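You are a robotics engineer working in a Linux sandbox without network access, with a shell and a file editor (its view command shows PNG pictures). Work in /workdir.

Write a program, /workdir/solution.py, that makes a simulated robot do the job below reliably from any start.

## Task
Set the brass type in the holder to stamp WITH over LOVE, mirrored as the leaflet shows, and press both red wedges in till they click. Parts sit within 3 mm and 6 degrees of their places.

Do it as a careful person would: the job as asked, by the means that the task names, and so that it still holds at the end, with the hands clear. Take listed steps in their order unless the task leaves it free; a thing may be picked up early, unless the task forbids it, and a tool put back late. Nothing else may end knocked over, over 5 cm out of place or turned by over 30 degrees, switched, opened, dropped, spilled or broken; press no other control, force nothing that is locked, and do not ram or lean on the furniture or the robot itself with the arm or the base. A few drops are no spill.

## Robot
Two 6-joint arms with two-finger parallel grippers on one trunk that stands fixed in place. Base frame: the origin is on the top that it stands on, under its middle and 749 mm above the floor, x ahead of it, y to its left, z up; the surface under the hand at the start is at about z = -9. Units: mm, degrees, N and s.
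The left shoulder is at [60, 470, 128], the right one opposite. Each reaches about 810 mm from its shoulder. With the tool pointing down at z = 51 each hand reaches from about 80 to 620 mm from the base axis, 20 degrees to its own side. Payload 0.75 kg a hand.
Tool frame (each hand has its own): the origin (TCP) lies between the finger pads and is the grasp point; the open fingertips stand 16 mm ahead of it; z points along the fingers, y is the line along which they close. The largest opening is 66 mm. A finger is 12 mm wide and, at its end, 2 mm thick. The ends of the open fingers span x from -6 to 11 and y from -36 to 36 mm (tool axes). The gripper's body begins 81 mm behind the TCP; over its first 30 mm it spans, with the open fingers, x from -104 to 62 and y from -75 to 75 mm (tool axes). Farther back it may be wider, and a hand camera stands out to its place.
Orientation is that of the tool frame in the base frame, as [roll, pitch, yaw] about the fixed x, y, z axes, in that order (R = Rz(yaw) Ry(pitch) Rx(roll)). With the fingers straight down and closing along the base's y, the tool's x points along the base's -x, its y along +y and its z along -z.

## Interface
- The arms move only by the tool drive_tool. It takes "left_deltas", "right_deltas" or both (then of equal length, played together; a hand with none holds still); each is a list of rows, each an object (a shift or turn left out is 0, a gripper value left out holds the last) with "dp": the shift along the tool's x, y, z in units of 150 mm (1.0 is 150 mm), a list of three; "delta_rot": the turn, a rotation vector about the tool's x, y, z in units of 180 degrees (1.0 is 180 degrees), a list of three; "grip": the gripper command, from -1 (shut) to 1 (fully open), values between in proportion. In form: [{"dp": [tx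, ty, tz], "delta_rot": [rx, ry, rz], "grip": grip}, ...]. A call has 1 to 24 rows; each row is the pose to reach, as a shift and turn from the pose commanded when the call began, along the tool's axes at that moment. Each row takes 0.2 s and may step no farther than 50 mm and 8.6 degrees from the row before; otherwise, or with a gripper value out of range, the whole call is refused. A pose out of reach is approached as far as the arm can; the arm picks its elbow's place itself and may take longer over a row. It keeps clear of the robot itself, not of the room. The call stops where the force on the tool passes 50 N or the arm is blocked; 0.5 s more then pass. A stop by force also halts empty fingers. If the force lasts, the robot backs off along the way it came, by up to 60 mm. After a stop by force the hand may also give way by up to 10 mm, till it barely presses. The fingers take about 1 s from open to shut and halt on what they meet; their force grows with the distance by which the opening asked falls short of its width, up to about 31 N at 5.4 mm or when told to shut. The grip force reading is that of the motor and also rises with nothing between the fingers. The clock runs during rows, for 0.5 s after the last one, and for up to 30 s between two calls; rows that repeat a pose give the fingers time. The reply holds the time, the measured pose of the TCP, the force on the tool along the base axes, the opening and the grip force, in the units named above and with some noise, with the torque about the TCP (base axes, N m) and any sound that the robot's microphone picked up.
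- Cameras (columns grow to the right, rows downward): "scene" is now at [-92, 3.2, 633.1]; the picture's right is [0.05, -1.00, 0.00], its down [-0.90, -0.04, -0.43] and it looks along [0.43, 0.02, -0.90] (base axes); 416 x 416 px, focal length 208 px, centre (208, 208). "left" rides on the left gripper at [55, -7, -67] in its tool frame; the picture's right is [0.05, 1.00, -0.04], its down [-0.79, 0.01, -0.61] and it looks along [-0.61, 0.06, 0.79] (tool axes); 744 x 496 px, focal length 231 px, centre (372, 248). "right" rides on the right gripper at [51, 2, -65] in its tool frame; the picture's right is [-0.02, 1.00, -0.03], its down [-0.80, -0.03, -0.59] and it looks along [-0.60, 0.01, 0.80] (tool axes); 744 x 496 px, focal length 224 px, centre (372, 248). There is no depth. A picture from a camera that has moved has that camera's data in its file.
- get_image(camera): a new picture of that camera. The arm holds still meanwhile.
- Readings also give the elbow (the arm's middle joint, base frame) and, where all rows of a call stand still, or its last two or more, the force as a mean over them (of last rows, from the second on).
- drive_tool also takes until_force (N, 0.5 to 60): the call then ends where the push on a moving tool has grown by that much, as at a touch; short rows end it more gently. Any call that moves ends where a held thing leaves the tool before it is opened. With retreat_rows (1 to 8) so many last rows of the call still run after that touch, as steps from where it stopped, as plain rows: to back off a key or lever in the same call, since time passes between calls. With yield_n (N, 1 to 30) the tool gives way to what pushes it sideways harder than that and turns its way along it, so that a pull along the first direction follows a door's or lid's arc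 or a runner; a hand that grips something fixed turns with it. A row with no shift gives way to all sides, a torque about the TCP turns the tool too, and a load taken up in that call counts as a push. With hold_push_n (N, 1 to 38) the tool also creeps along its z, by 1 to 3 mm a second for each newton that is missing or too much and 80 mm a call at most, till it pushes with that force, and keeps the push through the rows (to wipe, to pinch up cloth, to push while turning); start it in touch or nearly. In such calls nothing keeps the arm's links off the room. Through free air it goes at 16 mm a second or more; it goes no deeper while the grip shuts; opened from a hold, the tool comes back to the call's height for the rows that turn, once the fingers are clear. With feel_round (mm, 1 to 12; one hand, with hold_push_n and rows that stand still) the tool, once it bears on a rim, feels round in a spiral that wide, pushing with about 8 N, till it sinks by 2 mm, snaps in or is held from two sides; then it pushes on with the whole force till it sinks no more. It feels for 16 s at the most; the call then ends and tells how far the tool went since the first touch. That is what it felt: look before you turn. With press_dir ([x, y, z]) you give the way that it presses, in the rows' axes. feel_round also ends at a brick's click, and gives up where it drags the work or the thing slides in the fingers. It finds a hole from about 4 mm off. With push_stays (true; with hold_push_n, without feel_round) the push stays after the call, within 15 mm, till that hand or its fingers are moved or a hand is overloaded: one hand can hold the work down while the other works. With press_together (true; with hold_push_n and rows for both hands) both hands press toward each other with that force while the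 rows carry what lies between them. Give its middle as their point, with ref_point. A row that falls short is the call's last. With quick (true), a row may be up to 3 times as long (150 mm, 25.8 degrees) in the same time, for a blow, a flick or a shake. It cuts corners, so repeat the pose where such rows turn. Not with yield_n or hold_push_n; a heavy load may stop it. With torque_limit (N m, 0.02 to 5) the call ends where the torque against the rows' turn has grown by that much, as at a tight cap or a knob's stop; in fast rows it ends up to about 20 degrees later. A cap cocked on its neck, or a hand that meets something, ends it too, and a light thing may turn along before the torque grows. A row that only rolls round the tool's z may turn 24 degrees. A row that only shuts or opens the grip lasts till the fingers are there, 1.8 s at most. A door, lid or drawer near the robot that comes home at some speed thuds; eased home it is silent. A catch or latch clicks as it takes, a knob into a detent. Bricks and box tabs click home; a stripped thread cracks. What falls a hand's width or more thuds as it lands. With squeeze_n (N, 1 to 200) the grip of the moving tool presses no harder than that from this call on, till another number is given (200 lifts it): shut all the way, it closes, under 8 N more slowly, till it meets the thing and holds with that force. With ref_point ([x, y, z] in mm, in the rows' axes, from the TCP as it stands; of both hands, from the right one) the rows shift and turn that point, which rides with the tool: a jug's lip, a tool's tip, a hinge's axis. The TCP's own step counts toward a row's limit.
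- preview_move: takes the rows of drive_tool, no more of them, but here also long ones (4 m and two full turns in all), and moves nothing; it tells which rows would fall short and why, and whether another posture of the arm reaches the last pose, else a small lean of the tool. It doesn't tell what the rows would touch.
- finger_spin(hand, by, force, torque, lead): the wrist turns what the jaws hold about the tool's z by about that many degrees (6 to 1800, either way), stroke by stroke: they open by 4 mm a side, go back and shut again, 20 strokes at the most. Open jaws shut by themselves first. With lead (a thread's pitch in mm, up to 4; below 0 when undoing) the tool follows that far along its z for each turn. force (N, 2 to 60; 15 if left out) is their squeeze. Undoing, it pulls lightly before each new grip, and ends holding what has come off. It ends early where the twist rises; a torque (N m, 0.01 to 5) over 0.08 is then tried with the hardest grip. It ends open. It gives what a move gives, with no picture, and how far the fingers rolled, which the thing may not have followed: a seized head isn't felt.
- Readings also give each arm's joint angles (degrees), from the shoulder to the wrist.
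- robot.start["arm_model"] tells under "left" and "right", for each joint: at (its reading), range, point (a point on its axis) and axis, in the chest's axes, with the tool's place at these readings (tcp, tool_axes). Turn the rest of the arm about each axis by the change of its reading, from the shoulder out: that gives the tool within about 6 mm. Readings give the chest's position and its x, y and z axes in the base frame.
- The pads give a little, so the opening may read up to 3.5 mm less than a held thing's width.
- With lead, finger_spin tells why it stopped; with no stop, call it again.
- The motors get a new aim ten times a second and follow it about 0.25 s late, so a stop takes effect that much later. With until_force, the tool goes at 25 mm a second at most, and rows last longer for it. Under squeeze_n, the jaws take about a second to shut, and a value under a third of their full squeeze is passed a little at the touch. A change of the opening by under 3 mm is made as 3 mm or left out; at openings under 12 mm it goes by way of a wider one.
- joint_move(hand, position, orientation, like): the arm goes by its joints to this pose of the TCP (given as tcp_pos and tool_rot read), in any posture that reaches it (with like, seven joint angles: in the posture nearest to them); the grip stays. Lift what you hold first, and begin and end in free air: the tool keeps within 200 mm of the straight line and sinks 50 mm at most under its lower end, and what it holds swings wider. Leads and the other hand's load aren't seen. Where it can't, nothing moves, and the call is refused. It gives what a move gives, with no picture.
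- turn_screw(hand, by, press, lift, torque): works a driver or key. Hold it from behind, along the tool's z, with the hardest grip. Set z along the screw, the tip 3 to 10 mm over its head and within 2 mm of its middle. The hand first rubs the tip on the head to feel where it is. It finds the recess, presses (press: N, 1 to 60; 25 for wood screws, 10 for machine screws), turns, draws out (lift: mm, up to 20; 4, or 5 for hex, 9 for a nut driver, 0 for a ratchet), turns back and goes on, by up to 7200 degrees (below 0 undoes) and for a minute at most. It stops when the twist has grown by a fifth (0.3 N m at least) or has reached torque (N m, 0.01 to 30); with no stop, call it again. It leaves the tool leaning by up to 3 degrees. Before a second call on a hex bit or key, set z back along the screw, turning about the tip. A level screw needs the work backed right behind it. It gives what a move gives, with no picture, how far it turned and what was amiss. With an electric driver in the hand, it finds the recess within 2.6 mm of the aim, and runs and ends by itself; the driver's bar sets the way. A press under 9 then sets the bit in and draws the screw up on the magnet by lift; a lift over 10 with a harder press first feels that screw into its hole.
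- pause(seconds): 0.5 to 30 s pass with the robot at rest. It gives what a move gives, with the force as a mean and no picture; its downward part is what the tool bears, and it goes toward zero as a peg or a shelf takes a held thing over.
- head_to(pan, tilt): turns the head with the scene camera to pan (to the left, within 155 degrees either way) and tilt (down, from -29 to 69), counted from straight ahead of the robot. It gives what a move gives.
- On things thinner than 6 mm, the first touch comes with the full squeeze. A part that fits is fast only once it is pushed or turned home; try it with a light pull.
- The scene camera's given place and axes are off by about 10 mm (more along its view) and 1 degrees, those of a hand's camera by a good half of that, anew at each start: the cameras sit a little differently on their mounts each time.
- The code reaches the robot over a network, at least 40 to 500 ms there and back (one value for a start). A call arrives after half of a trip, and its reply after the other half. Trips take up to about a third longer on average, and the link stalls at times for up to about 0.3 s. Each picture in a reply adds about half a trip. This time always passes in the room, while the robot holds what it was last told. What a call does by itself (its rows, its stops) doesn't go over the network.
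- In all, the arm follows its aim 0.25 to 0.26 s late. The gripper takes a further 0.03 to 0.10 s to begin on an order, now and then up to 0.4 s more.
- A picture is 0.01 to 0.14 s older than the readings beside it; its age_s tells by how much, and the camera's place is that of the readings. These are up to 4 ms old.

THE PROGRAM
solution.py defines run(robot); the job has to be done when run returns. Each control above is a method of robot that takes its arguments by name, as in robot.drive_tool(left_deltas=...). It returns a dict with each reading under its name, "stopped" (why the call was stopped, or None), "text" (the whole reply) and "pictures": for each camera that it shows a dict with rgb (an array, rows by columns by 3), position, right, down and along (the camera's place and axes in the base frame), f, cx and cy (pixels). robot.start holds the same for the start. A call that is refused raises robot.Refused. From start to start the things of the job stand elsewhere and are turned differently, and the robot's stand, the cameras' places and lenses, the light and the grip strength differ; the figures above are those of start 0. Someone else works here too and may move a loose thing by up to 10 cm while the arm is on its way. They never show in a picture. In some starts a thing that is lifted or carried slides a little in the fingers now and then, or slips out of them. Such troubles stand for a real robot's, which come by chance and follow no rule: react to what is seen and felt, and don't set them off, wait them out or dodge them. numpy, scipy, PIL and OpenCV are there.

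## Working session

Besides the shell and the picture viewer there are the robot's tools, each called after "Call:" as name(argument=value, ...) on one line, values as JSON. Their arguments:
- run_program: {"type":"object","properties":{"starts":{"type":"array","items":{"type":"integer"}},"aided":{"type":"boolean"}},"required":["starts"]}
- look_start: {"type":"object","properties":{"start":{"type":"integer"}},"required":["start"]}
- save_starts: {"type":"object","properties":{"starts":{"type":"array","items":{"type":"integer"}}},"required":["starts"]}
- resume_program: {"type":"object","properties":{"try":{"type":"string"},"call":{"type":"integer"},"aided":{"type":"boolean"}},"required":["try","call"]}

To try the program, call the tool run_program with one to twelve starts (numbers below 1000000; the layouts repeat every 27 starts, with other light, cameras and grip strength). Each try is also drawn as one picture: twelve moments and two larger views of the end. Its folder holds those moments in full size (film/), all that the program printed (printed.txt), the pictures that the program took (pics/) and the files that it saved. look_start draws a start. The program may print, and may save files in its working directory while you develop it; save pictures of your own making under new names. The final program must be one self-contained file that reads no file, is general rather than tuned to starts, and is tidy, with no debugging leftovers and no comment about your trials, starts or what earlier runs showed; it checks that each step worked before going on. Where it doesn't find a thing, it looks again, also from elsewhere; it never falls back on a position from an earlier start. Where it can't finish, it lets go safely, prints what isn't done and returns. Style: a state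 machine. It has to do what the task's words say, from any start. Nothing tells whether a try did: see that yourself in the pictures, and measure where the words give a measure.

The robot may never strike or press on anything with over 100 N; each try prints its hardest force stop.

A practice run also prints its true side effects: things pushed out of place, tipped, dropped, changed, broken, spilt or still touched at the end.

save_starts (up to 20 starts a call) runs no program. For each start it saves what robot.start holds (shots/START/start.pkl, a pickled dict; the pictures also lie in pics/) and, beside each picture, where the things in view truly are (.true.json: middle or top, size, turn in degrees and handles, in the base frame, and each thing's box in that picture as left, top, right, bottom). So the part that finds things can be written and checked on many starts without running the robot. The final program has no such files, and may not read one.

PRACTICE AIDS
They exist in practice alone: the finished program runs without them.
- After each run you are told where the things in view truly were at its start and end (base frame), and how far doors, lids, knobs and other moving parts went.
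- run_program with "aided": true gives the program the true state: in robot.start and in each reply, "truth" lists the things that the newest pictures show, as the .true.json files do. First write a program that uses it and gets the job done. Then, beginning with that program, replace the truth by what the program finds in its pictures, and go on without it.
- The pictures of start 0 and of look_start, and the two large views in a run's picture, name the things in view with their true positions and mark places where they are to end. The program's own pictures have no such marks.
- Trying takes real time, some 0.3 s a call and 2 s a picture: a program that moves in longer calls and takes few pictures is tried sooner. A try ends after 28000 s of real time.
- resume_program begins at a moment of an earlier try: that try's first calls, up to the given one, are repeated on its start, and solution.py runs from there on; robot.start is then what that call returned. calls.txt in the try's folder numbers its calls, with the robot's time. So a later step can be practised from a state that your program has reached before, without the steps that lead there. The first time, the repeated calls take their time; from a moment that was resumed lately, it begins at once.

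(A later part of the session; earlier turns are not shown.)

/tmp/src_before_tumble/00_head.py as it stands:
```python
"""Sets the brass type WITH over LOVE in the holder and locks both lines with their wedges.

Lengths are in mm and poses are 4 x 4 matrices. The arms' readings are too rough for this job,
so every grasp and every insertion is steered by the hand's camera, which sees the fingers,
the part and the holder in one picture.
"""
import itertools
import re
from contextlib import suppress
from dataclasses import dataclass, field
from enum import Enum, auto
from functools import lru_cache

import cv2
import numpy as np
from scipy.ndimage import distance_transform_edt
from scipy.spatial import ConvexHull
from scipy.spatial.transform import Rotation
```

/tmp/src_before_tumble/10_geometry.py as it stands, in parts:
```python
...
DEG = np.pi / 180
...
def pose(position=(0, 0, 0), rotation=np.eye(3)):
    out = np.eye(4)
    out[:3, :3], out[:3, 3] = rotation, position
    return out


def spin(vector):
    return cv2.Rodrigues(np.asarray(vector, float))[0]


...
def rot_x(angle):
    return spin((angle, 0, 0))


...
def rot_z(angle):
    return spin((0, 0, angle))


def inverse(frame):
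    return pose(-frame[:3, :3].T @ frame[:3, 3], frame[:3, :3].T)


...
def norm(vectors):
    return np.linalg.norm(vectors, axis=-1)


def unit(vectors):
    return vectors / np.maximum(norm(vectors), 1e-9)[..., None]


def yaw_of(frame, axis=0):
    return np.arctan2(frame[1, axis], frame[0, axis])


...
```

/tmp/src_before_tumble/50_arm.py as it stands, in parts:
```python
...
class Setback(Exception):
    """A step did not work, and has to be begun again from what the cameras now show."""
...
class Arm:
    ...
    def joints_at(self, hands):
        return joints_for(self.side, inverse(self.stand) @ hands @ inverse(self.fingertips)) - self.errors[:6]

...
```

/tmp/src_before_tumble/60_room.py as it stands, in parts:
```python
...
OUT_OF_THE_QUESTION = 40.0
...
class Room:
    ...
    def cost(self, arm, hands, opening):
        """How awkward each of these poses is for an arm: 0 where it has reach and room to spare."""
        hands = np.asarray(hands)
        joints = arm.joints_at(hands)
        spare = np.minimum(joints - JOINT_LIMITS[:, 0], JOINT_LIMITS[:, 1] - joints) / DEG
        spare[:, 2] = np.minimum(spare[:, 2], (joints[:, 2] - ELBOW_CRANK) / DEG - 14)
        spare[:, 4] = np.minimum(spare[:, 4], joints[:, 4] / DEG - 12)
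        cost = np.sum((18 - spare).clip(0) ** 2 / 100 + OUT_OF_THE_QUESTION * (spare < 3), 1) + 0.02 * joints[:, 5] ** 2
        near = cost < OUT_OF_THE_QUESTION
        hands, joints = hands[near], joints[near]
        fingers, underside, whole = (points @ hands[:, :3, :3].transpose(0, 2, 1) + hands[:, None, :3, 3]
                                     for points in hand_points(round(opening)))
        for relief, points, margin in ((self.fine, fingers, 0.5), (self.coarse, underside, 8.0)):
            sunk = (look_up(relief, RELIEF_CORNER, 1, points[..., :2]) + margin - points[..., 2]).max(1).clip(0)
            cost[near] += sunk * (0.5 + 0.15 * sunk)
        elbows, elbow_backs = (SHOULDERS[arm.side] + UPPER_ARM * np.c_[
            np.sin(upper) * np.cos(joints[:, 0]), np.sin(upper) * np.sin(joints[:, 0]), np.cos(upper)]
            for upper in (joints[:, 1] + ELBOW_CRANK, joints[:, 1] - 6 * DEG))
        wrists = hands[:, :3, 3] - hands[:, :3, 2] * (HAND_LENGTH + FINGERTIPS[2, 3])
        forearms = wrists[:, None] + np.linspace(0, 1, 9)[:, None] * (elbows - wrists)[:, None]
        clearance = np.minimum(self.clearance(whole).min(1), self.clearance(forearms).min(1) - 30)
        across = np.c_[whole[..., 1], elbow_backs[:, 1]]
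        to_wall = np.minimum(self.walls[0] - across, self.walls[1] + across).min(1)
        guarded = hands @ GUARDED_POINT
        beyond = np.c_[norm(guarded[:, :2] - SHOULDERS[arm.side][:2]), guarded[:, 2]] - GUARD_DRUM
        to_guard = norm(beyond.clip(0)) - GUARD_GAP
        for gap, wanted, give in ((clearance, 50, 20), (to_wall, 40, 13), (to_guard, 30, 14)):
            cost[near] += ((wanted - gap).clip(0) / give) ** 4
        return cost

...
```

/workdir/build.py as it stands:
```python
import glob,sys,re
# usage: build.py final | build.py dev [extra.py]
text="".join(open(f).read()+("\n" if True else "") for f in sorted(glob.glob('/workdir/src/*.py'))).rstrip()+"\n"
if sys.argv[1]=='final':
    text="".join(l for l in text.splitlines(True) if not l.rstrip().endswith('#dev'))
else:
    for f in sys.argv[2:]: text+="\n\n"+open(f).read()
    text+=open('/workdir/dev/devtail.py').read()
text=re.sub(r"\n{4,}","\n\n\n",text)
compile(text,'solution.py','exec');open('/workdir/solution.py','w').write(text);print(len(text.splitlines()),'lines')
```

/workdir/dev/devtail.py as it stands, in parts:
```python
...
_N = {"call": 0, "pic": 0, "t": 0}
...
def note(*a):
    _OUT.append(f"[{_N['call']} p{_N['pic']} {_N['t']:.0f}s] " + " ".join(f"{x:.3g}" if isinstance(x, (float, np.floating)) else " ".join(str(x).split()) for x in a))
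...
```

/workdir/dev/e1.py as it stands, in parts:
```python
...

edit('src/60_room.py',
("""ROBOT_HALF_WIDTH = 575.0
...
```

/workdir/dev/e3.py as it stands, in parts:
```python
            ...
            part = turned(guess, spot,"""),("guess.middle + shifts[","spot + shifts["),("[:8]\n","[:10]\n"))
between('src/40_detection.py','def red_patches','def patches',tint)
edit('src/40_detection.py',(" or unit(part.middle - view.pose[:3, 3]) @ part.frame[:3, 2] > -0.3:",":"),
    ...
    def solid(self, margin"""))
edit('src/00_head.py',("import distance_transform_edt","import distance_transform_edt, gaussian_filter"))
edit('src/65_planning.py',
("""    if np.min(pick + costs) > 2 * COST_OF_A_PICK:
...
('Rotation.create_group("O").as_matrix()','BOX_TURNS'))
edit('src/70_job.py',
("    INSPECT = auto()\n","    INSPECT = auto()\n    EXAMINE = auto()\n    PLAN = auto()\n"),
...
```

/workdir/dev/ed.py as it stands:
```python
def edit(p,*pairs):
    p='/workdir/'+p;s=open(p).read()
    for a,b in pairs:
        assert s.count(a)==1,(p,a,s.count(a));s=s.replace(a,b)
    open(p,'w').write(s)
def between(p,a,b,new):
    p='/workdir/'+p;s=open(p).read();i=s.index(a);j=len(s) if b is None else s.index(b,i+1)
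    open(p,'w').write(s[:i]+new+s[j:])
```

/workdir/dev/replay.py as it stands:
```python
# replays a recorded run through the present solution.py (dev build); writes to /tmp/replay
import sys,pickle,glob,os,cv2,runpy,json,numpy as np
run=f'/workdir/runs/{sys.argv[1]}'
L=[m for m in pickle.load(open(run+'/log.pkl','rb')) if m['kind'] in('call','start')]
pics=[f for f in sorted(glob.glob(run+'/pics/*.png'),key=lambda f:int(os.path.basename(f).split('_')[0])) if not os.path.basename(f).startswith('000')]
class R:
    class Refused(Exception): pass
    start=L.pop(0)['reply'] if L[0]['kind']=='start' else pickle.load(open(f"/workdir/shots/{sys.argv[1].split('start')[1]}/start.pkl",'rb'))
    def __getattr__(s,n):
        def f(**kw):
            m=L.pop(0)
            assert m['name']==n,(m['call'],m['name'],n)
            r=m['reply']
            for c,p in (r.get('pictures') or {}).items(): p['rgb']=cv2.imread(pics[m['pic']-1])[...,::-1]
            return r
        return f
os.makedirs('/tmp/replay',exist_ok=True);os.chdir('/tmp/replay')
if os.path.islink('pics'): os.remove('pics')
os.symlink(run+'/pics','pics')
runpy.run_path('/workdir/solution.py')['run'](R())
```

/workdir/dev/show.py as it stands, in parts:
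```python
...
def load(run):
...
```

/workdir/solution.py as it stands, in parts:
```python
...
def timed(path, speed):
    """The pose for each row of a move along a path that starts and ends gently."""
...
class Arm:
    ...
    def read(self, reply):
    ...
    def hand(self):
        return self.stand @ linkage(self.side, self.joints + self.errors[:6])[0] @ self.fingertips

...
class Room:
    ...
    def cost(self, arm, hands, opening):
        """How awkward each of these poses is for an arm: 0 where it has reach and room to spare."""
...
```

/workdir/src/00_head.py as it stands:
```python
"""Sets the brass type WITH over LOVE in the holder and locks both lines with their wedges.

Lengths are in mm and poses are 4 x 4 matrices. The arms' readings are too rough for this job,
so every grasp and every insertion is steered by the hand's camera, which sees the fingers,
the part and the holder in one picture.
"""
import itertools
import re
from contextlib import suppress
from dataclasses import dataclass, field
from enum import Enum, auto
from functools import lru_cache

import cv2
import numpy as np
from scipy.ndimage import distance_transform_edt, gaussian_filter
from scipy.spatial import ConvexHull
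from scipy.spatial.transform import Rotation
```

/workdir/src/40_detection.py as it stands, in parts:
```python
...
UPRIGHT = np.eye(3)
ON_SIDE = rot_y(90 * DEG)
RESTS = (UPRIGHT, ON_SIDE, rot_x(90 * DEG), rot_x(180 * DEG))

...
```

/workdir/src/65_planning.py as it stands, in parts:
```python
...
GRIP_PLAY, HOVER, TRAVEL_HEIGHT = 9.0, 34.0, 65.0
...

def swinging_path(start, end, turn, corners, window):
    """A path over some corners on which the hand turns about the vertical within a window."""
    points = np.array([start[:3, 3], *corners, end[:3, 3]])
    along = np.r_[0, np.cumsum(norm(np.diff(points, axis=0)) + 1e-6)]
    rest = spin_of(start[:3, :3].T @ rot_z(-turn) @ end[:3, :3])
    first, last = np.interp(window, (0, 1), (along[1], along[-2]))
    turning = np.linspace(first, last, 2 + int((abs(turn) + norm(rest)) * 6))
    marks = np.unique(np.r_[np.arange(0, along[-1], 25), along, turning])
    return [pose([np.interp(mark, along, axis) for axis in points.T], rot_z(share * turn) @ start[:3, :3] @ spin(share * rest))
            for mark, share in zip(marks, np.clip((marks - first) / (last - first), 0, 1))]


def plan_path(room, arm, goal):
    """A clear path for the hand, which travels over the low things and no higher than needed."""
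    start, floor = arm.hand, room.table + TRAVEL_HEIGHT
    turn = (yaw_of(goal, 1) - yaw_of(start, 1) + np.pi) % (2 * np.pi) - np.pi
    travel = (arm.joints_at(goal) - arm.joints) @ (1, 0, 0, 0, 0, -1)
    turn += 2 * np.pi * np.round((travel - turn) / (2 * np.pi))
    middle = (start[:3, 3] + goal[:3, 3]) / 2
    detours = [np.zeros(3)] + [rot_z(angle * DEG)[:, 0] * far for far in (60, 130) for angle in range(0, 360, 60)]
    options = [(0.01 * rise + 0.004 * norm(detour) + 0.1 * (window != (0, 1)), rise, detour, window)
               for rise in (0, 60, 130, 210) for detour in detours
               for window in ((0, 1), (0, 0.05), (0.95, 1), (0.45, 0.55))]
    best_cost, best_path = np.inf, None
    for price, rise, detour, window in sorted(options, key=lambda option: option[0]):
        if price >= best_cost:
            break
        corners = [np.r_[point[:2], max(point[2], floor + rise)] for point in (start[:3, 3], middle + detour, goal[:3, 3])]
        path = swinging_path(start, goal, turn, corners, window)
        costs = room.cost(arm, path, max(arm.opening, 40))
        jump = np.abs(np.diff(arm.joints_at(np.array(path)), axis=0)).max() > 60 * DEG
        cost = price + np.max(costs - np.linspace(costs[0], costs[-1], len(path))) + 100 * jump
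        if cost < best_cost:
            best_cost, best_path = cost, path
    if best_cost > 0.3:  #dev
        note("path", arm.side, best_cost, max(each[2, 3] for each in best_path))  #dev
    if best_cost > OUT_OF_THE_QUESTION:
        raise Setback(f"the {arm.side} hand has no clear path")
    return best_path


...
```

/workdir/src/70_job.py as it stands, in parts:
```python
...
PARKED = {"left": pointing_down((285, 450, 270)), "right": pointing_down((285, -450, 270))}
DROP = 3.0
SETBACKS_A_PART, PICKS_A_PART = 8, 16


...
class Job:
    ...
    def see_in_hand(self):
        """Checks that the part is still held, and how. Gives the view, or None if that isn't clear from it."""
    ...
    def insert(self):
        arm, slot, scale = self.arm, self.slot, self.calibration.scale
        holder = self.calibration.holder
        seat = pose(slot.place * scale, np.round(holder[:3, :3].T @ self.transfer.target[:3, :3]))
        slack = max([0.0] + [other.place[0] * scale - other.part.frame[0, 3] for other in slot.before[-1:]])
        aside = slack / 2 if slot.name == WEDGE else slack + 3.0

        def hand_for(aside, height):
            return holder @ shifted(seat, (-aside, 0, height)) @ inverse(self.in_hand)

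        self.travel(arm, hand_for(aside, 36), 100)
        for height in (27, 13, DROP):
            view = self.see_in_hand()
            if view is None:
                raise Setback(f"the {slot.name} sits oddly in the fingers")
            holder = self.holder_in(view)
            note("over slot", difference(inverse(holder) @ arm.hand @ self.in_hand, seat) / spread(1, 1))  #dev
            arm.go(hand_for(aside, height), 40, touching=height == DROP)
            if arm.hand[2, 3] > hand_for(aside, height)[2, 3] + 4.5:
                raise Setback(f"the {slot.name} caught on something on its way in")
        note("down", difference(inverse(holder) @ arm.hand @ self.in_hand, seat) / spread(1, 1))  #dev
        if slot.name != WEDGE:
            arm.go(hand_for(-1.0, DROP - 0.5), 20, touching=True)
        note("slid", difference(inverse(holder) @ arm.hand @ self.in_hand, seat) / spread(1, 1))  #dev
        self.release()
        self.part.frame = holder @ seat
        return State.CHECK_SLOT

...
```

```bash
cd /workdir && sed -n 108,135p /tmp/src_before_tumble/40_detection.py; cp -r src /tmp/src_021; python3 - <<'E'
import sys; sys.path.insert(0,'dev')
from ed import *
edit('src/40_detection.py',("RESTS = (UPRIGHT, ON_SIDE, rot_x(90 * DEG), rot_x(180 * DEG))","RESTS = (UPRIGHT, ON_SIDE, ON_SIDE.T, rot_x(90 * DEG), rot_x(-90 * DEG), rot_x(180 * DEG))"))
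between('src/65_planning.py','def swinging_path','    middle = (start[:3, 3] + goal','''def swinging_path(start, points, tilt, roll, window):
    """A path over some points. The hand tilts and rolls within a window between the first and last corner."""
    points = np.array([start[:3, 3], *points])
    along = np.r_[0, np.cumsum(norm(np.diff(points, axis=0)) + 1e-6)]
    first, last = np.interp(window, (0, 1), (along[1], along[-2]))
    turning = np.linspace(first, last, 2 + int((abs(roll) + norm(tilt)) * 6))
    marks = np.unique(np.r_[np.arange(0, along[-1], 25), along, turning])
    return [pose([np.interp(mark, along, axis) for axis in points.T], spin(share * tilt) @ start[:3, :3] @ rot_z(share * roll))
            for mark, share in zip(marks, np.clip((marks - first) / (last - first), 0, 1))]


def plan_path(room, arm, goal):
    """A clear path for the hand, which travels over the low things and no higher than needed."""
    start, floor = arm.hand, room.table + TRAVEL_HEIGHT
    tilt = unit(np.cross(start[:3, 2], goal[:3, 2])) * np.arccos(min(start[:3, 2] @ goal[:3, 2], 1))
    tilted = pose(goal[:3, 3], spin(tilt) @ start[:3, :3])
    wrist_travel = arm.joints_at(goal)[5] - np.unwrap([arm.joints[5], arm.joints_at(tilted)[5]])[1]
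    roll = np.unwrap([wrist_travel, yaw_of(inverse(tilted) @ goal)])[1]
''')
edit('src/65_planning.py',("path = swinging_path(start, goal, turn, corners, window)","path = swinging_path(start, [*corners, goal[:3, 3]], tilt, roll, window)"))
edit('src/60_room.py',("cost[near] += ((wanted - gap).clip(0) / give) ** 4","cost[near] += ((wanted - gap).clip(0) / give) ** 4 + OUT_OF_THE_QUESTION * (gap <= 0)"))
E
grep -n "def plan_path" -A32 src/65_planning.py; sed -n '/for gap, wanted/,+3p' src/60_room.py
```

```text
def resting_fits(view, name, scale, pixel, ground, rests, covers=()):
    """The ways in which a part seen at this pixel may rest on the ground, the best first."""
    fits = []
    shifts = box(*[np.arange(-6, 6.1, 1.0)] * 2, (0,)) @ view.pose[:3, :3]
    for rest in rests:
        height = Part.resting(name, scale, ground * UP, rest).middle[2]
        spot = np.r_[view.on_plane(pixel, height)[:2], ground]
        for half in range(1 if name in REVERSIBLE and abs(rest[2, 2]) > 0.5 else 2):
            frames = [inverse(view.pose) @ Part.resting(name, scale, spot, rot_z((yaw + 180 * half) * DEG) @ rest).frame
                      for yaw in range(0, 180, 10)]
            for frame in rough_poses(view, part_model(name), frames, scale, shifts, 2, covers, blur=1.5):
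                fits.append(fit_part(view, Part(name, view.pose @ frame, scale), in_camera(view, spread(4, (1, 1, 8))), covers))
    for part in fits:
        part.score -= 0.002 * max(abs(part.ground - ground) - 3, 0) ** 2
    return sorted(fits, key=lambda part: -part.score)


def held_part(view, part, hand, covers):
    """A part between the fingers: as it sat before, unless the picture shows that it has slid or swung."""
    doubt = in_camera(view, spread((0.4, 0.3, 0.4), 0.6), hand[:3, :3])
    steady = fit_part(view, part, doubt, covers, (2, 1.5, 1.5))
    fingers = inverse(view.pose) @ hand
    frames = [fingers @ pose(rotation=rot_y(swing * DEG)) @ inverse(hand) @ part.frame for swing in range(-42, 43, 6)]
    shifts = box(np.arange(-9, 9.1, 0.9), (0,), np.arange(-9, 12.1, 1.2)) @ fingers[:3, :3].T
    doubt = in_camera(view, spread((1.5, 0.3, 1.5), (0.6, 4, 0.6)), hand[:3, :3])
    slid = max((fit_part(view, part.at(view.pose @ frame), doubt, covers, (3, 2, 1.5))
                for frame in rough_poses(view, part_model(part.name), frames, part.scale, shifts, 5, covers, blur=1.5)),
122:def plan_path(room, arm, goal):
123-    """A clear path for the hand, which travels over the low things and no higher than needed."""
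124-    start, floor = arm.hand, room.table + TRAVEL_HEIGHT
125-    tilt = unit(np.cross(start[:3, 2], goal[:3, 2])) * np.arccos(min(start[:3, 2] @ goal[:3, 2], 1))
126-    tilted = pose(goal[:3, 3], spin(tilt) @ start[:3, :3])
127-    wrist_travel = arm.joints_at(goal)[5] - np.unwrap([arm.joints[5], arm.joints_at(tilted)[5]])[1]
128-    roll = np.unwrap([wrist_travel, yaw_of(inverse(tilted) @ goal)])[1]
129-    middle = (start[:3, 3] + goal[:3, 3]) / 2
130-    detours = [np.zeros(3)] + [rot_z(angle * DEG)[:, 0] * far for far in (60, 130) for angle in range(0, 360, 60)]
131-    options = [(0.01 * rise + 0.004 * norm(detour) + 0.1 * (window != (0, 1)), rise, detour, window)
132-               for rise in (0, 60, 130, 210) for detour in detours
133-               for window in ((0, 1), (0, 0.05), (0.95, 1), (0.45, 0.55))]
134-    best_cost, best_path = np.inf, None
135-    for price, rise, detour, window in sorted(options, key=lambda option: option[0]):
136-        if price >= best_cost:
137-            break
138-        corners = [np.r_[point[:2], max(point[2], floor + rise)] for point in (start[:3, 3], middle + detour, goal[:3, 3])]
139-        path = swinging_path(start, [*corners, goal[:3, 3]], tilt, roll, window)
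140-        costs = room.cost(arm, path, max(arm.opening, 40))
141-        jump = np.abs(np.diff(arm.joints_at(np.array(path)), axis=0)).max() > 60 * DEG
142-        cost = price + np.max(costs - np.linspace(costs[0], costs[-1], len(path))) + 100 * jump
143-        if cost < best_cost:
144-            best_cost, best_path = cost, path
145-    if best_cost > 0.3:  #dev
146-        note("path", arm.side, best_cost, max(each[2, 3] for each in best_path))  #dev
147-    if best_cost > OUT_OF_THE_QUESTION:
148-        raise Setback(f"the {arm.side} hand has no clear path")
149-    return best_path
150-
151-
152-def plan_look(room, arms, point, distance, yaws=range(-180, 180, 20), slant=10):
153-    """An arm and a pose from which its camera sees a point well clear of the fingers.
154-    slant is the angle wanted between the line of sight and the vertical."""
        for gap, wanted, give in ((clearance, 50, 20), (to_wall, 40, 13), (to_guard, 30, 14)):
            cost[near] += ((wanted - gap).clip(0) / give) ** 4 + OUT_OF_THE_QUESTION * (gap <= 0)
        return cost
```

```bash
cd /workdir && python3 - <<'E'
import glob,re
old="".join(open(f).read()+"\n" for f in sorted(glob.glob('/tmp/src_021/*.py')))
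s=open('src/65_planning.py').read();new=s[s.index('def swinging_path'):s.index('def plan_look')].replace('swinging_path','swinging2').replace('def plan_path','def plan_path2').replace('    return best_path','    return best_cost,best_path').replace("best_cost > OUT_OF_THE_QUESTION","False")
old=old.replace("    if best_cost > 0.3:  #dev","    _LAST[:]=[best_cost,best_path]\n    if best_cost > 0.3:  #dev")
extra=new+'''
_LAST=[]
_pp=plan_path
def plan_path(room,arm,goal):
    c,p=plan_path2(room,arm,goal)
    assert np.abs(p[-1]-goal).max()<1e-4,(p[-1]-goal)
    try: return _pp(room,arm,goal)
    finally:
        if max(c,_LAST[0])>0.25: print(_N['call'],'old %.2f new %.2f'%(_LAST[0],c),len(timed(_LAST[1],170)),len(timed(p,170)))
'''
open('solution.py','w').write(old+extra+open('dev/devtail.py').read())
E
(for r in 021_start11 021_start14; do echo $r; timeout 500 python3 dev/replay.py $r; done > /tmp/a.txt &  for r in 021_start12 021_start13; do echo $r; timeout 500 python3 dev/replay.py $r; done > /tmp/b.txt; wait); cat /tmp/a.txt /tmp/b.txt | cut -c1-150; python3 build.py dev
```

```text
021_start11
22 old 0.30 new 0.00 26 25
PICK: the right arm was stopped: stopped in row 7 (right hand): the held thing left the tool; the commanded pose is now the measured one
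300 old 39.49 new 0.33 55 47
311 old 0.26 new 0.29 17 16
313 old 44.65 new 0.25 65 55
PICK: the left hand has no clear path
316 old 43.30 new 0.75 59 48
EXAMINE: the left hand has no clear path
317 old 39.54 new 0.63 59 55
329 old 0.24 new 0.25 16 16
331 old 0.52 new 0.24 31 28
341 old 1.09 new 0.25 22 18
359 old 0.00 new 0.26 23 26
[383 p134 748s] cpu 42.3
021_start14
8 old 0.27 new 0.27 21 21
10 old 0.27 new 0.27 19 18
22 old 0.30 new 0.06 26 25
34 old 0.35 new 0.24 30 27
37 old 0.88 new 0.91 20 20
39 old 0.83 new 0.75 21 17
51 old 1.15 new 0.84 23 25
143 old 0.36 new 0.36 30 30
153 old 0.53 new 0.42 26 26
239 old 0.51 new 0.51 34 34
251 old 0.38 new 0.25 14 14
262 old 0.61 new 0.61 21 21
274 old 0.52 new 0.00 44 43
305 old 0.26 new 0.11 17 18
[380 p130 825s] cpu 40.5
021_start12
8 old 0.25 new 0.03 12 11
18 old 0.29 new 0.12 24 23
37 old 2.41 new 2.41 24 24
40 old 1.82 new 1.82 24 24
77 old 0.46 new 0.22 56 56
159 old 0.64 new 0.64 44 44
189 old 0.30 new 0.27 21 21
203 old 0.36 new 0.36 32 32
269 old 0.30 new 0.30 14 14
278 old 1.13 new 1.13 14 14
290 old 0.37 new 0.35 33 33
293 old 2.52 new 2.52 24 24
319 old 1.03 new 1.03 20 20
321 old 1.08 new 1.08 12 12
323 old 11.80 new 0.34 24 24
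333 old 0.86 new 0.10 40 36
341 old 0.24 new 0.52 35 35
343 old 0.52 new 0.52 22 22
[376 p132 710s] cpu 37.4
021_start13
16 old 0.40 new 0.40 23 23
30 old 0.54 new 2.08 28 36
63 old 0.74 new 0.77 21 21
146 old 0.26 new 0.03 32 32
168 old 0.52 new 0.52 17 17
193 old 1.37 new 1.37 27 27
196 old 0.53 new 0.53 18 18
205 old 0.63 new 0.63 20 20
220 old 0.62 new 0.26 25 18
230 old 1.50 new 417.53 45 30
239 old 0.27 new 0.00 25 24
261 old 0.33 new 0.33 14 14
303 old 0.24 new 0.34 30 39
[373 p131 680s] cpu 36.9
2027 lines
```

```bash
cd /workdir && python3 - <<'E'
import sys; sys.path.insert(0,'dev')
from ed import *
between('src/65_planning.py','def swinging_path','        costs = room.cost(arm, path','''def turning(start, goal, turn, whole_turn):
    """Rotations in small steps from one to another. Of the whole turn that the joints allow,
    so much is made about the vertical, and the rest as a roll of the hand."""
    end = rot_z(-turn) @ goal
    tilt = unit(np.cross(start[:, 2], end[:, 2])) * np.arccos(min(start[:, 2] @ end[:, 2], 1))
    roll = np.unwrap([turn - whole_turn, yaw_of((spin(tilt) @ start).T @ end)])[1]
    return [rot_z(share * turn) @ spin(share * tilt) @ start @ rot_z(share * roll)
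            for share in np.linspace(0, 1, 2 + int((abs(turn - roll) + norm(tilt)) * 6))]


def swinging_path(points, rotations, window):
    """A path over some points. The hand turns within a window between the first and last corner."""
    along = np.r_[0, np.cumsum(norm(np.diff(points, axis=0)) + 1e-6)]
    turns_at = np.linspace(*np.interp(window, (0, 1), (along[1], along[-2])), len(rotations))
    marks = np.unique(np.r_[np.arange(0, along[-1], 25), along, turns_at])
    turned_to = Slerp(turns_at, Rotation.from_matrix(rotations))(marks.clip(turns_at[0], turns_at[-1])).as_matrix()
    return [pose([np.interp(mark, along, axis) for axis in points.T], rotation) for mark, rotation in zip(marks, turned_to)]


def plan_path(room, arm, goal):
    """A clear path for the hand, which travels over the low things and no higher than needed."""
    start, floor = arm.hand, room.table + TRAVEL_HEIGHT
    waist, *_, wrist = arm.joints_at(goal) - arm.joints
    turnings = [turning(start[:3, :3], goal[:3, :3], turn, waist - wrist) for turn in (waist, waist - wrist)]
    middle = (start[:3, 3] + goal[:3, 3]) / 2
    detours = [np.zeros(3)] + [rot_z(angle * DEG)[:, 0] * far for far in (60, 130) for angle in range(0, 360, 60)]
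    options = [(0.01 * rise + 0.004 * norm(detour) + 0.1 * (window != (0, 1)), rise, detour, window, rotations)
               for rise in (0, 60, 130, 210) for detour in detours
               for window in ((0, 1), (0, 0.05), (0.95, 1), (0.45, 0.55)) for rotations in turnings]
    best_cost, best_path = np.inf, None
    for price, rise, detour, window, rotations in sorted(options, key=lambda option: option[0]):
        if price >= best_cost:
            break
        corners = [np.r_[point[:2], max(point[2], floor + rise)] for point in (start[:3, 3], middle + detour, goal[:3, 3])]
        path = swinging_path(np.array([start[:3, 3], *corners, goal[:3, 3]]), rotations, window)
''')
edit('src/00_head.py',("import Rotation","import Rotation, Slerp"))
import glob,re
old="".join(open(f).read()+"\n" for f in sorted(glob.glob('/tmp/src_021/*.py')))
s=open('src/65_planning.py').read();new=s[s.index('def turning'):s.index('def plan_look')].replace('swinging_path','swinging2').replace('def plan_path','def plan_path2').replace('    return best_path','    return best_cost,best_path').replace("best_cost > OUT_OF_THE_QUESTION","False")
old=old.replace("    if best_cost > 0.3:  #dev","    _LAST[:]=[best_cost,best_path]\n    if best_cost > 0.3:  #dev")
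extra="from scipy.spatial.transform import Slerp\n"+new+'''
_LAST=[]
_pp=plan_path
def plan_path(room,arm,goal):
    c,p=plan_path2(room,arm,goal)
    assert np.abs(p[-1]-goal).max()<1e-4,(p[-1]-goal)
    try: return _pp(room,arm,goal)
    finally:
        if abs(c-_LAST[0])>0.25: print(_N['call'],'old %.2f new %.2f'%(_LAST[0],c),len(timed(_LAST[1],170)),len(timed(p,170)))
'''
open('solution.py','w').write(old+extra+open('dev/devtail.py').read())
E
(for r in 021_start11 021_start14 021_start7; do echo $r; timeout 500 python3 dev/replay.py $r; done > /tmp/a.txt &  for r in 021_start12 021_start13 021_start10; do echo $r; timeout 500 python3 dev/replay.py $r; done > /tmp/b.txt; wait); cat /tmp/a.txt /tmp/b.txt | cut -c1-150; python3 build.py dev
```

```text
021_start11
22 old 0.30 new 0.03 26 25
PICK: the right arm was stopped: stopped in row 7 (right hand): the held thing left the tool; the commanded pose is now the measured one
300 old 39.49 new 0.24 55 47
313 old 44.65 new 0.25 65 55
PICK: the left hand has no clear path
316 old 43.30 new 0.58 59 48
EXAMINE: the left hand has no clear path
317 old 39.54 new 0.63 59 55
331 old 0.52 new 0.24 31 28
341 old 1.09 new 0.23 22 19
[383 p134 748s] cpu 44.5
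021_start14
274 old 0.52 new 0.00 44 43
305 old 0.26 new 0.00 17 17
[380 p130 825s] cpu 41.5
021_start7
154 old 0.53 new 0.25 39 39
INSERT: the right arm was stopped: stopped in row 14 (right hand): the held thing left the tool; the commanded pose is now the measured one
[367 p124 679s] cpu 34
021_start12
323 old 11.80 new 0.00 24 23
333 old 0.86 new 0.10 40 36
[376 p132 710s] cpu 40.1
021_start13
220 old 0.62 new 0.00 25 19
230 old 1.50 new 0.25 45 45
239 old 0.27 new 0.00 25 24
[373 p131 680s] cpu 36.4
021_start10
18 old 0.52 new 0.00 32 30
23 old 0.52 new 0.00 29 28
42 old 0.52 new 0.00 49 48
53 old 0.56 new 0.28 42 41
PICK: the I is no longer where it was
188 old 0.54 new 0.25 40 40
343 old 1.03 new 2.03 32 37
[369 p128 690s] cpu 32.5
2033 lines
```

```bash
cd /workdir && cat > dev/surpr.py <<'E'
import pickle,glob,sys,numpy as np,re
np.set_printoptions(precision=2,suppress=True,linewidth=220)
DEG=np.pi/180
for run in sorted(sum([glob.glob(f'/workdir/runs/{a}*') for a in sys.argv[1:]],[])):
    try: L=pickle.load(open(run+'/log.pkl','rb'))
    except Exception: continue
    st={}
    for l in open(run+'/notes.txt'):
        m=re.match(r'\[(\d+) .*STATE (\w+)',l)
        if m: st[int(m[1])]=m[2]
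    M=[m for m in L if m['kind']=='move']
    E=np.array([np.linalg.norm(m['error'][:3]) for m in M])
    print(run[-11:],'median %.2f p90 %.2f'%(np.median(E),np.percentile(E,90)))
    for m in M:
        if np.linalg.norm(m['error'][:3])>3 and m['call']>30:
            s=st[max(k for k in st if k<m['call'])]
            print('   ',m['call'],m['side'][0],s,'touch' if m['touching'] else '','' if m['in_step'] else 'NOSTEP',m['error'][:3],'travel',(m['targets'][-1]-m['before'])/DEG,'err',(m['joints']-m['targets'][-1])/DEG)
E
python3 dev/surpr.py 018 021
```

```text
/018_start4 median 1.36 p90 2.37
    108 r INSERT touch  [0.66 2.23 4.93] travel [ 0.02  1.04 -0.06  0.02 -0.71  0.22] err [ 0.01 -0.55  0.07  0.07 -0.43  0.02]
    120 l PICK   [-2.78  0.92  1.  ] travel [ -70.23   73.88  -57.05   -3.42  -19.45 -130.39] err [-0.3  -0.9   1.52  0.13 -0.94 -0.05]
    248 r INSERT   [-2.32 -1.68 -3.2 ] travel [ 23.74  38.76 -60.39   0.46  20.81 -88.89] err [ 0.14  0.09  0.47  0.09 -0.04 -0.02]
/018_start5 median 1.31 p90 2.69
    77 r RECOVER touch NOSTEP [0.8  0.   3.84] travel [ 0.01 -1.83 -1.55  0.02  3.38 -0.02] err [ 0.   -0.72  0.01 -0.15  0.04 -0.29]
    103 r INSERT   [-1.17 -1.94 -9.05] travel [ 0.15 -0.11 -6.29  0.02  6.4  -0.14] err [-0.01  0.28  1.24  0.07 -0.81  0.06]
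    109 l INSPECT   [ 1.98  2.35 -0.34] travel [-31.9    8.94  36.55  -4.92 -31.21  -9.72] err [ 0.57  0.1  -0.02  0.37 -0.    0.55]
    145 r RECOVER touch NOSTEP [0.94 2.24 5.09] travel [ 0.02 -1.66 -1.48 -0.11  3.14  0.25] err [-0.04 -0.66 -0.26  0.18  0.   -0.35]
    163 r INSERT   [ 0.53 -0.56 -3.41] travel [ -0.28  46.57 -79.57   6.53  32.34 276.37] err [-0.04  0.16  0.34 -0.08 -0.33 -0.07]
    194 r INSERT touch  [1.13 2.16 6.53] travel [-0.01 -0.04  2.17 -0.01 -2.34 -0.17] err [ 0.02 -0.1  -1.01 -0.07  0.59  0.07]
    202 r INSPECT   [-0.56  0.44 -4.29] travel [-1.14 -8.68 13.02  0.64 -9.85 -5.91] err [ 0.15  0.38  0.17 -0.2  -0.43  0.45]
    252 l INSERT   [-0.73  1.26 -4.4 ] travel [-46.54  40.36 -65.08   0.11  24.88  -5.86] err [-0.04  0.34  0.25  0.03 -0.05 -0.12]
    280 r INSERT   [0.25 2.54 2.19] travel [-0.01  0.78 -0.09 -0.2  -0.5  -0.05] err [ 0.03 -0.21 -0.13  0.11 -0.44 -0.06]
    284 r INSERT touch NOSTEP [0.49 3.1  3.18] travel [ 0.04  1.04 -0.1  -0.18 -0.4   0.  ] err [ 0.04 -0.35 -0.07  0.06 -0.57  0.2 ]
    334 r INSERT touch  [-0.22 -1.86 -2.55] travel [ 0.01  0.48  1.15 -0.   -1.63 -0.14] err [ 0.01 -0.17  0.82 -0.14 -0.37  0.12]
    337 r INSERT   [0.43 0.71 3.51] travel [ 0.03 -0.89 -4.82  0.    5.71 -0.03] err [-0.01 -0.34 -0.03 -0.01 -0.07 -0.24]
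/018_start6 median 1.00 p90 1.68
    254 l INSERT   [-1.51  1.83 -2.85] travel [-53.06  51.95 -69.35   5.64  17.86  61.06] err [-0.02 -0.04  0.65 -0.1  -0.3   0.06]
/018_start7 median 1.09 p90 2.04
    56 l INSERT   [-2.15  2.61 -4.62] travel [ -28.26   38.68  -66.58   -0.17   27.79 -166.68] err [-0.   -0.14  1.15 -0.19 -0.38  0.04]
    88 r INSERT touch  [-0.55 -0.62 -3.4 ] travel [-0.02  0.4   1.22 -0.02 -2.04  0.12] err [ 0.03  0.24  0.24 -0.02 -0.24 -0.09]
    107 l INSERT   [-2.02  1.84 -4.71] travel [-39.11  34.03 -56.61  -0.01  22.82  46.15] err [-0.2   0.17  0.63  0.25 -0.18 -0.16]
    133 r RECOVER touch NOSTEP [1.69 2.73 9.67] travel [-0.   -0.4  -1.23 -0.    1.63  0.  ] err [-0.02 -1.06  0.01 -0.03 -0.6   0.07]
/018_start8 median 0.92 p90 1.97
    98 r INSERT   [-1.81 -2.47 -4.67] travel [  1.76  29.58 -52.73   0.06  23.06   0.5 ] err [ 0.01  0.05  0.82  0.09 -0.17  0.2 ]
    227 r INSERT   [-1.35 -2.29 -4.23] travel [ 25.98  60.78 -97.1  -10.88  39.48 -66.88] err [ 0.02 -0.03  0.94  0.07 -0.25  0.27]
/018_start9 median 0.96 p90 2.11
    54 l INSERT   [-1.51  2.19 -4.22] travel [ -37.68   30.38  -53.96    0.15   23.58 -114.53] err [-0.01  0.41  0.06  0.02  0.48 -0.16]
    63 l INSERT  NOSTEP [ 0.56 -0.81  2.91] travel [-0.02 -1.49 -3.79 -0.    5.28  0.  ] err [ 0.03 -0.04 -0.48 -0.07  0.31 -0.02]
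    81 r INSERT   [-1.47 -1.92 -5.36] travel [  8.29  53.9  -90.5    7.36  31.7  231.26] err [ 0.1  -0.09  1.15 -0.23 -0.47  0.16]
    87 r INSERT touch NOSTEP [0.9  0.61 3.54] travel [-0.02 -0.44  2.87  0.19 -2.73  0.1 ] err [-0.   -0.19 -0.29 -0.12  0.14  0.18]
    88 r INSERT touch NOSTEP [0.11 2.12 2.28] travel [-0.19 -1.24  3.15  0.13 -1.56 -0.42] err [ 0.12 -0.29  0.15 -0.07 -0.52 -0.17]
    134 l INSERT   [-0.55  1.84 -2.67] travel [-0.02  1.14  0.85  0.14 -1.63  0.08] err [ 0.01 -0.02  0.58  0.17 -0.35 -0.14]
    186 r INSERT   [-1.55 -2.18 -3.86] travel [ 25.2   52.9  -84.48   0.52  31.51 -60.14] err [ 0.    0.31  0.18  0.09  0.39 -0.04]
    188 r INSERT  NOSTEP [-0.9  -1.37 -2.64] travel [ 0.01  0.11  0.76 -0.08 -1.7   0.13] err [ 0.03  0.34 -0.11 -0.03  0.43 -0.12]
021_start10 median 0.95 p90 2.10
    94 r INSPECT   [ 0.03 -3.27 -0.89] travel [ 71.22  48.29 -16.71   0.68 -26.85   6.28] err [-0.13 -0.23  0.6   0.05  0.03 -0.22]
    176 r INSERT   [-1.27 -0.72 -3.12] travel [  5.06  35.89 -66.26  -6.04  -4.92  93.06] err [-0.01  0.12  0.31  0.26  0.01 -0.41]
    294 r INSERT   [-0.72 -0.76 -3.8 ] travel [ -4.93  47.74 -78.13  24.58  -1.96 178.58] err [-0.04  0.35  0.    0.2   0.16 -0.27]
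    319 r INSERT   [-1.02 -0.93 -3.87] travel [  1.06  37.75 -66.99  18.33  -9.51 163.63] err [-0.01  0.06  0.56  0.2  -0.29 -0.28]
021_start11 median 1.17 p90 2.73
    52 l INSERT   [-1.97  2.43 -3.11] travel [ -23.25   37.58  -65.04  -20.24   22.2  -238.94] err [-0.01 -0.08  0.68  0.02  0.06  0.07]
    82 r INSERT   [1.54 1.58 2.88] travel [-0.07  1.45 -0.54  0.21 -0.05 -0.31] err [-0.07 -0.27  0.01  0.11 -0.46  0.06]
    84 r INSERT touch  [-0.5  -1.42 -2.69] travel [ 0.11  0.9   0.68 -0.23 -0.63  0.06] err [ 0.01  0.09  0.32 -0.13 -0.03  0.04]
    128 r INSERT   [-1.33 -2.18 -3.74] travel [ -0.22  33.42 -61.27  -5.51   4.54 102.41] err [-0.07  0.03  0.55  0.15  0.11 -0.16]
    130 r INSERT  NOSTEP [-0.48 -1.59 -5.27] travel [ 0.05  0.4   0.34  0.11 -1.18  0.15] err [-0.05  0.43  0.07 -0.01  0.18  0.2 ]
    132 r INSERT  NOSTEP [-0.11 -0.66 -3.49] travel [ 0.04  0.12  1.57  0.2  -2.31 -0.5 ] err [-0.03  0.3   0.05  0.   -0.03 -0.18]
    134 r INSERT touch NOSTEP [-0.   -0.94 -3.16] travel [ 0.05  0.12  1.06  0.08 -1.5  -0.06] err [-0.04  0.15  0.28 -0.01 -0.2  -0.08]
    172 l PRESS   [-2.03  2.18 -2.11] travel [-44.77  61.55 -38.94  -0.07 -22.77  15.6 ] err [ 0.07 -0.01  0.43 -0.21  0.24  0.06]
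    197 l INSERT   [-0.49  1.54 -3.16] travel [-0.06  0.21  2.12 -0.09 -2.65 -0.14] err [ 0.02  0.08  0.46  0.06 -0.2   0.15]
    217 l INSERT   [-1.96  1.74 -2.25] travel [-41.16  56.32 -83.22   0.81  26.83 -17.24] err [-0.12 -0.17  0.75  0.1  -0.2   0.07]
    266 r RECOVER touch NOSTEP [1.6  2.55 3.86] travel [-0.02 -2.53 -1.9  -0.31  4.42  0.42] err [ 0.16 -0.38 -0.32 -0.26 -0.13  0.43]
    283 r INSERT   [-1.27 -3.11 -3.96] travel [ 0.07  0.83  0.03  0.03 -0.81 -0.05] err [-0.05 -0.08  0.84  0.02  0.06 -0.1 ]
    287 r INSERT touch NOSTEP [ 0.28 -1.05 -2.94] travel [-0.17 -0.08  2.02  0.25 -2.56 -0.29] err [-0.03  0.03  0.49 -0.12 -0.37 -0.07]
    309 l EXAMINE   [-1.61  1.54 -3.54] travel [ -9.38   9.71 -16.69  12.54  27.59 -55.81] err [ 0.05  0.06  0.46 -0.24 -0.2  -0.07]
    320 l INSPECT   [ 1.98 -0.1   2.82] travel [ -1.99   1.36  -0.57  12.97   0.04 296.64] err [ 0.11 -0.11 -0.29  0.06  0.06 -0.03]
021_start12 median 0.97 p90 2.13
    80 r INSERT   [-0.17 -1.29 -3.86] travel [ 17.06  45.17 -78.34  11.62  34.8  293.06] err [-0.04  0.22  0.27 -0.04 -0.04  0.09]
    104 r INSERT   [-0.55 -2.35 -2.49] travel [ 30.07  43.18 -75.52  -8.16  23.05  45.78] err [-0.1  -0.06  0.52  0.04  0.11 -0.06]
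    113 r INSERT   [0.67 1.91 3.09] travel [-0.59 -3.39  0.11 -0.08  3.33  0.02] err [ 0.09 -0.34  0.15 -0.08 -0.6  -0.22]
    190 l SEARCH   [ 0.87  2.75 -4.47] travel [ 21.85 -67.93  67.6   -4.94 -11.53 -70.91] err [ 0.73  1.29 -0.01  0.1   0.1  -0.16]
    205 l INSERT   [-1.67  2.65 -4.42] travel [-49.28  45.52 -72.35  -0.82  26.88  57.82] err [-0.03  0.05  0.77  0.06 -0.13  0.04]
    279 l INSERT   [-1.55  2.89 -3.85] travel [-11.14  32.82 -49.82  -0.46  16.53  -7.38] err [ 0.06  0.17  0.49 -0.05  0.09  0.07]
021_start13 median 1.03 p90 2.24
    50 l INSERT   [-1.09  2.68 -4.2 ] travel [-27.74  27.95 -44.72  -0.96  15.31 -80.92] err [-0.03  0.27  0.4   0.08  0.1  -0.19]
    122 l INSERT   [-1.51  2.52 -3.9 ] travel [-38.27  41.75 -54.59  -0.32  12.17   1.03] err [-0.13  0.19  0.57  0.17 -0.15 -0.14]
    250 r INSERT   [-0.27 -2.03 -4.16] travel [ 26.47  52.43 -86.47  -0.5   34.61  27.89] err [ 0.08 -0.19  1.16 -0.26 -0.64  0.24]
    252 r INSERT  NOSTEP [-0.61 -2.17 -3.37] travel [-0.06  0.31  0.37  0.14 -1.1  -0.19] err [ 0.05  0.57 -0.41 -0.12  0.83  0.26]
    289 r INSERT   [-1.56 -2.47 -4.18] travel [ 10.21  33.76 -62.14  -1.66  28.12  13.45] err [ 0.16 -0.15  1.04 -0.19 -0.33  0.19]
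    291 r INSERT  NOSTEP [-0.9  -2.78 -2.81] travel [-0.13  0.47  0.04 -0.   -0.88 -0.27] err [ 0.09  0.12  0.28 -0.19  0.42  0.34]
    301 r INSPECT   [-1.49 -1.   -3.63] travel [ -6.42  -8.05  17.71 -18.57 -13.4  -49.45] err [ 0.11  0.19  0.32 -0.01 -0.07  0.16]
021_start14 median 1.04 p90 2.41
    87 r INSERT   [0.45 0.23 4.52] travel [ 0.   -0.92 -4.79 -0.    5.7   0.01] err [-0.02 -0.37 -0.17 -0.04  0.18  0.14]
    110 l INSERT touch  [ 0.21 -2.5   2.53] travel [ 0.03  1.05 -0.06 -0.27 -0.41 -0.14] err [-0.1  -0.34  0.08 -0.09 -0.55 -0.1 ]
    130 r INSERT   [-1.87 -1.78 -5.84] travel [ 24.63  40.48 -69.08  16.11   1.22 170.32] err [ 0.11  0.14  0.74 -0.08 -0.27 -0.01]
    132 r INSERT  NOSTEP [-0.37 -1.66 -3.47] travel [-0.12 -0.07  0.94  0.35 -1.72 -0.37] err [-0.05  0.14  0.33  0.    0.   -0.04]
    157 r INSERT   [-0.15 -1.25 -3.49] travel [ 0.    0.62  0.06  0.23 -0.83 -0.08] err [ 0.02 -0.03  0.67 -0.18 -0.39  0.07]
    167 l PRESS   [-1.97  3.   -2.61] travel [-50.18  49.2  -17.94  -0.23 -31.04  24.78] err [ 0.08 -0.14  0.77 -0.17 -0.15  0.36]
    192 r INSERT   [ 0.24 -2.49 -2.7 ] travel [ 25.26  42.56 -67.42  -0.75  24.51  44.28] err [-0.08  0.14  0.29 -0.13  0.16 -0.18]
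    241 l INSERT   [-1.26  1.64 -2.48] travel [ -34.05   44.57  -59.81    0.06   12.74 -161.55] err [-0.07  0.04  0.43  0.07 -0.11 -0.14]
    347 l PICK   [-0.56  2.76 -1.32] travel [-70.01  68.36 -49.57   0.54 -18.71 -40.01] err [-0.02 -0.24  0.71  0.09 -0.   -0.19]
/021_start7 median 1.10 p90 2.64
    56 l INSERT   [-1.13  2.43 -5.45] travel [ -28.24   38.3   -66.02   -0.56   27.12 -166.62] err [-0.02  0.07  0.92  0.09 -0.36  0.1 ]
    60 l INSERT  NOSTEP [ 0.33  3.4  -4.92] travel [ 0.19  0.81  1.17 -0.27 -1.55  0.14] err [ 0.19  0.15  0.68  0.01 -0.12  0.2 ]
    107 l INSERT   [-0.88  2.45 -4.66] travel [-38.69  34.14 -56.64  -0.45  22.66  46.34] err [-0.04  0.14  0.66  0.2  -0.21  0.11]
    132 r INSERT   [-1.48 -2.64 -4.87] travel [  6.19  48.12 -81.31  -0.62  32.96  31.89] err [ 0.06 -0.19  1.29 -0.12 -0.48  0.08]
    134 r INSERT  NOSTEP [-1.   -0.26 -4.  ] travel [-0.12  0.25  0.35  0.23 -1.21 -0.11] err [ 0.07  0.29  0.21  0.02 -0.16  0.02]
    136 r INSERT  NOSTEP [-1.3  -0.28 -3.04] travel [-0.08 -0.6   2.81 -0.25 -2.62  0.01] err [ 0.06  0.32 -0.02  0.12  0.1  -0.06]
    138 r INSERT touch NOSTEP [-0.58 -1.4  -2.65] travel [ 0.16  0.08  1.4  -0.6  -2.09  0.29] err [-0.05  0.53 -0.49  0.12  0.72 -0.11]
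    139 r INSERT touch NOSTEP [-0.47  1.72 -3.48] travel [-0.12 -1.89  3.17 -0.12 -2.03 -0.04] err [ 0.09  0.79 -0.83  0.09  0.25 -0.04]
    158 r INSERT   [-0.18 -1.27 -3.27] travel [ 0.16  0.43  0.8  -0.65 -1.1   0.18] err [-0.12  0.38 -0.12  0.21  0.32 -0.16]
    193 l INSERT   [-2.42  1.3  -3.36] travel [ -16.65   39.17  -64.81    0.84   25.04 -115.77] err [-0.2   0.12  0.44  0.01 -0.02  0.13]
    218 r INSERT   [-1.06 -2.96 -4.17] travel [ 20.42  37.32 -59.06   0.2   21.38 -48.92] err [-0.02  0.15  0.57  0.01  0.01  0.01]
    242 r RECOVER touch NOSTEP [1.68 2.23 4.32] travel [-0.01 -0.97 -0.92 -0.19  1.84  0.5 ] err [ 0.06 -0.49 -0.4   0.    0.03 -0.08]
    257 r INSERT   [-0.98 -3.2  -4.77] travel [ 16.77  38.76 -63.69  -1.55  25.11  90.22] err [ 0.04  0.12  0.72 -0.16 -0.06  0.12]
    284 l INSERT   [-0.72  3.23 -5.15] travel [-38.83  35.76 -53.07   0.17  17.53  25.99] err [ 0.04  0.21  0.7   0.12 -0.23  0.08]
    317 l PICK   [ 0.6  -0.84  3.03] travel [ 0.57  1.69 -0.04 -0.38 -2.32  0.42] err [-0.03 -0.13 -0.28  0.12  0.15 -0.21]
```

```bash
cd /workdir && python3 - <<'E'
import sys; sys.path.insert(0,'dev')
from ed import *
s=open('src/70_job.py').read()
if 'catches' not in s:
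    edit('src/70_job.py',('''        for height in (27, 13, DROP):
            view = self.see_in_hand()
''','''        heights, catches = list(WAY_IN), 0
        while heights:
            view, height = self.see_in_hand(), heights.pop(0)
'''),('''                raise Setback(f"the {slot.name} caught on something on its way in")
''','''                heights, catches = list(WAY_IN), catches + 1
                note("SETBACK minor: caught", slot.name, height)  #dev
            if catches == 3:
                raise Setback(f"the {slot.name} catches on something on its way in")
'''),("DROP = 3.0\n","DROP = 3.0\nWAY_IN = (27.0, 13.0, DROP)\n"))
E
python3 build.py dev
```

```text
2038 lines
```

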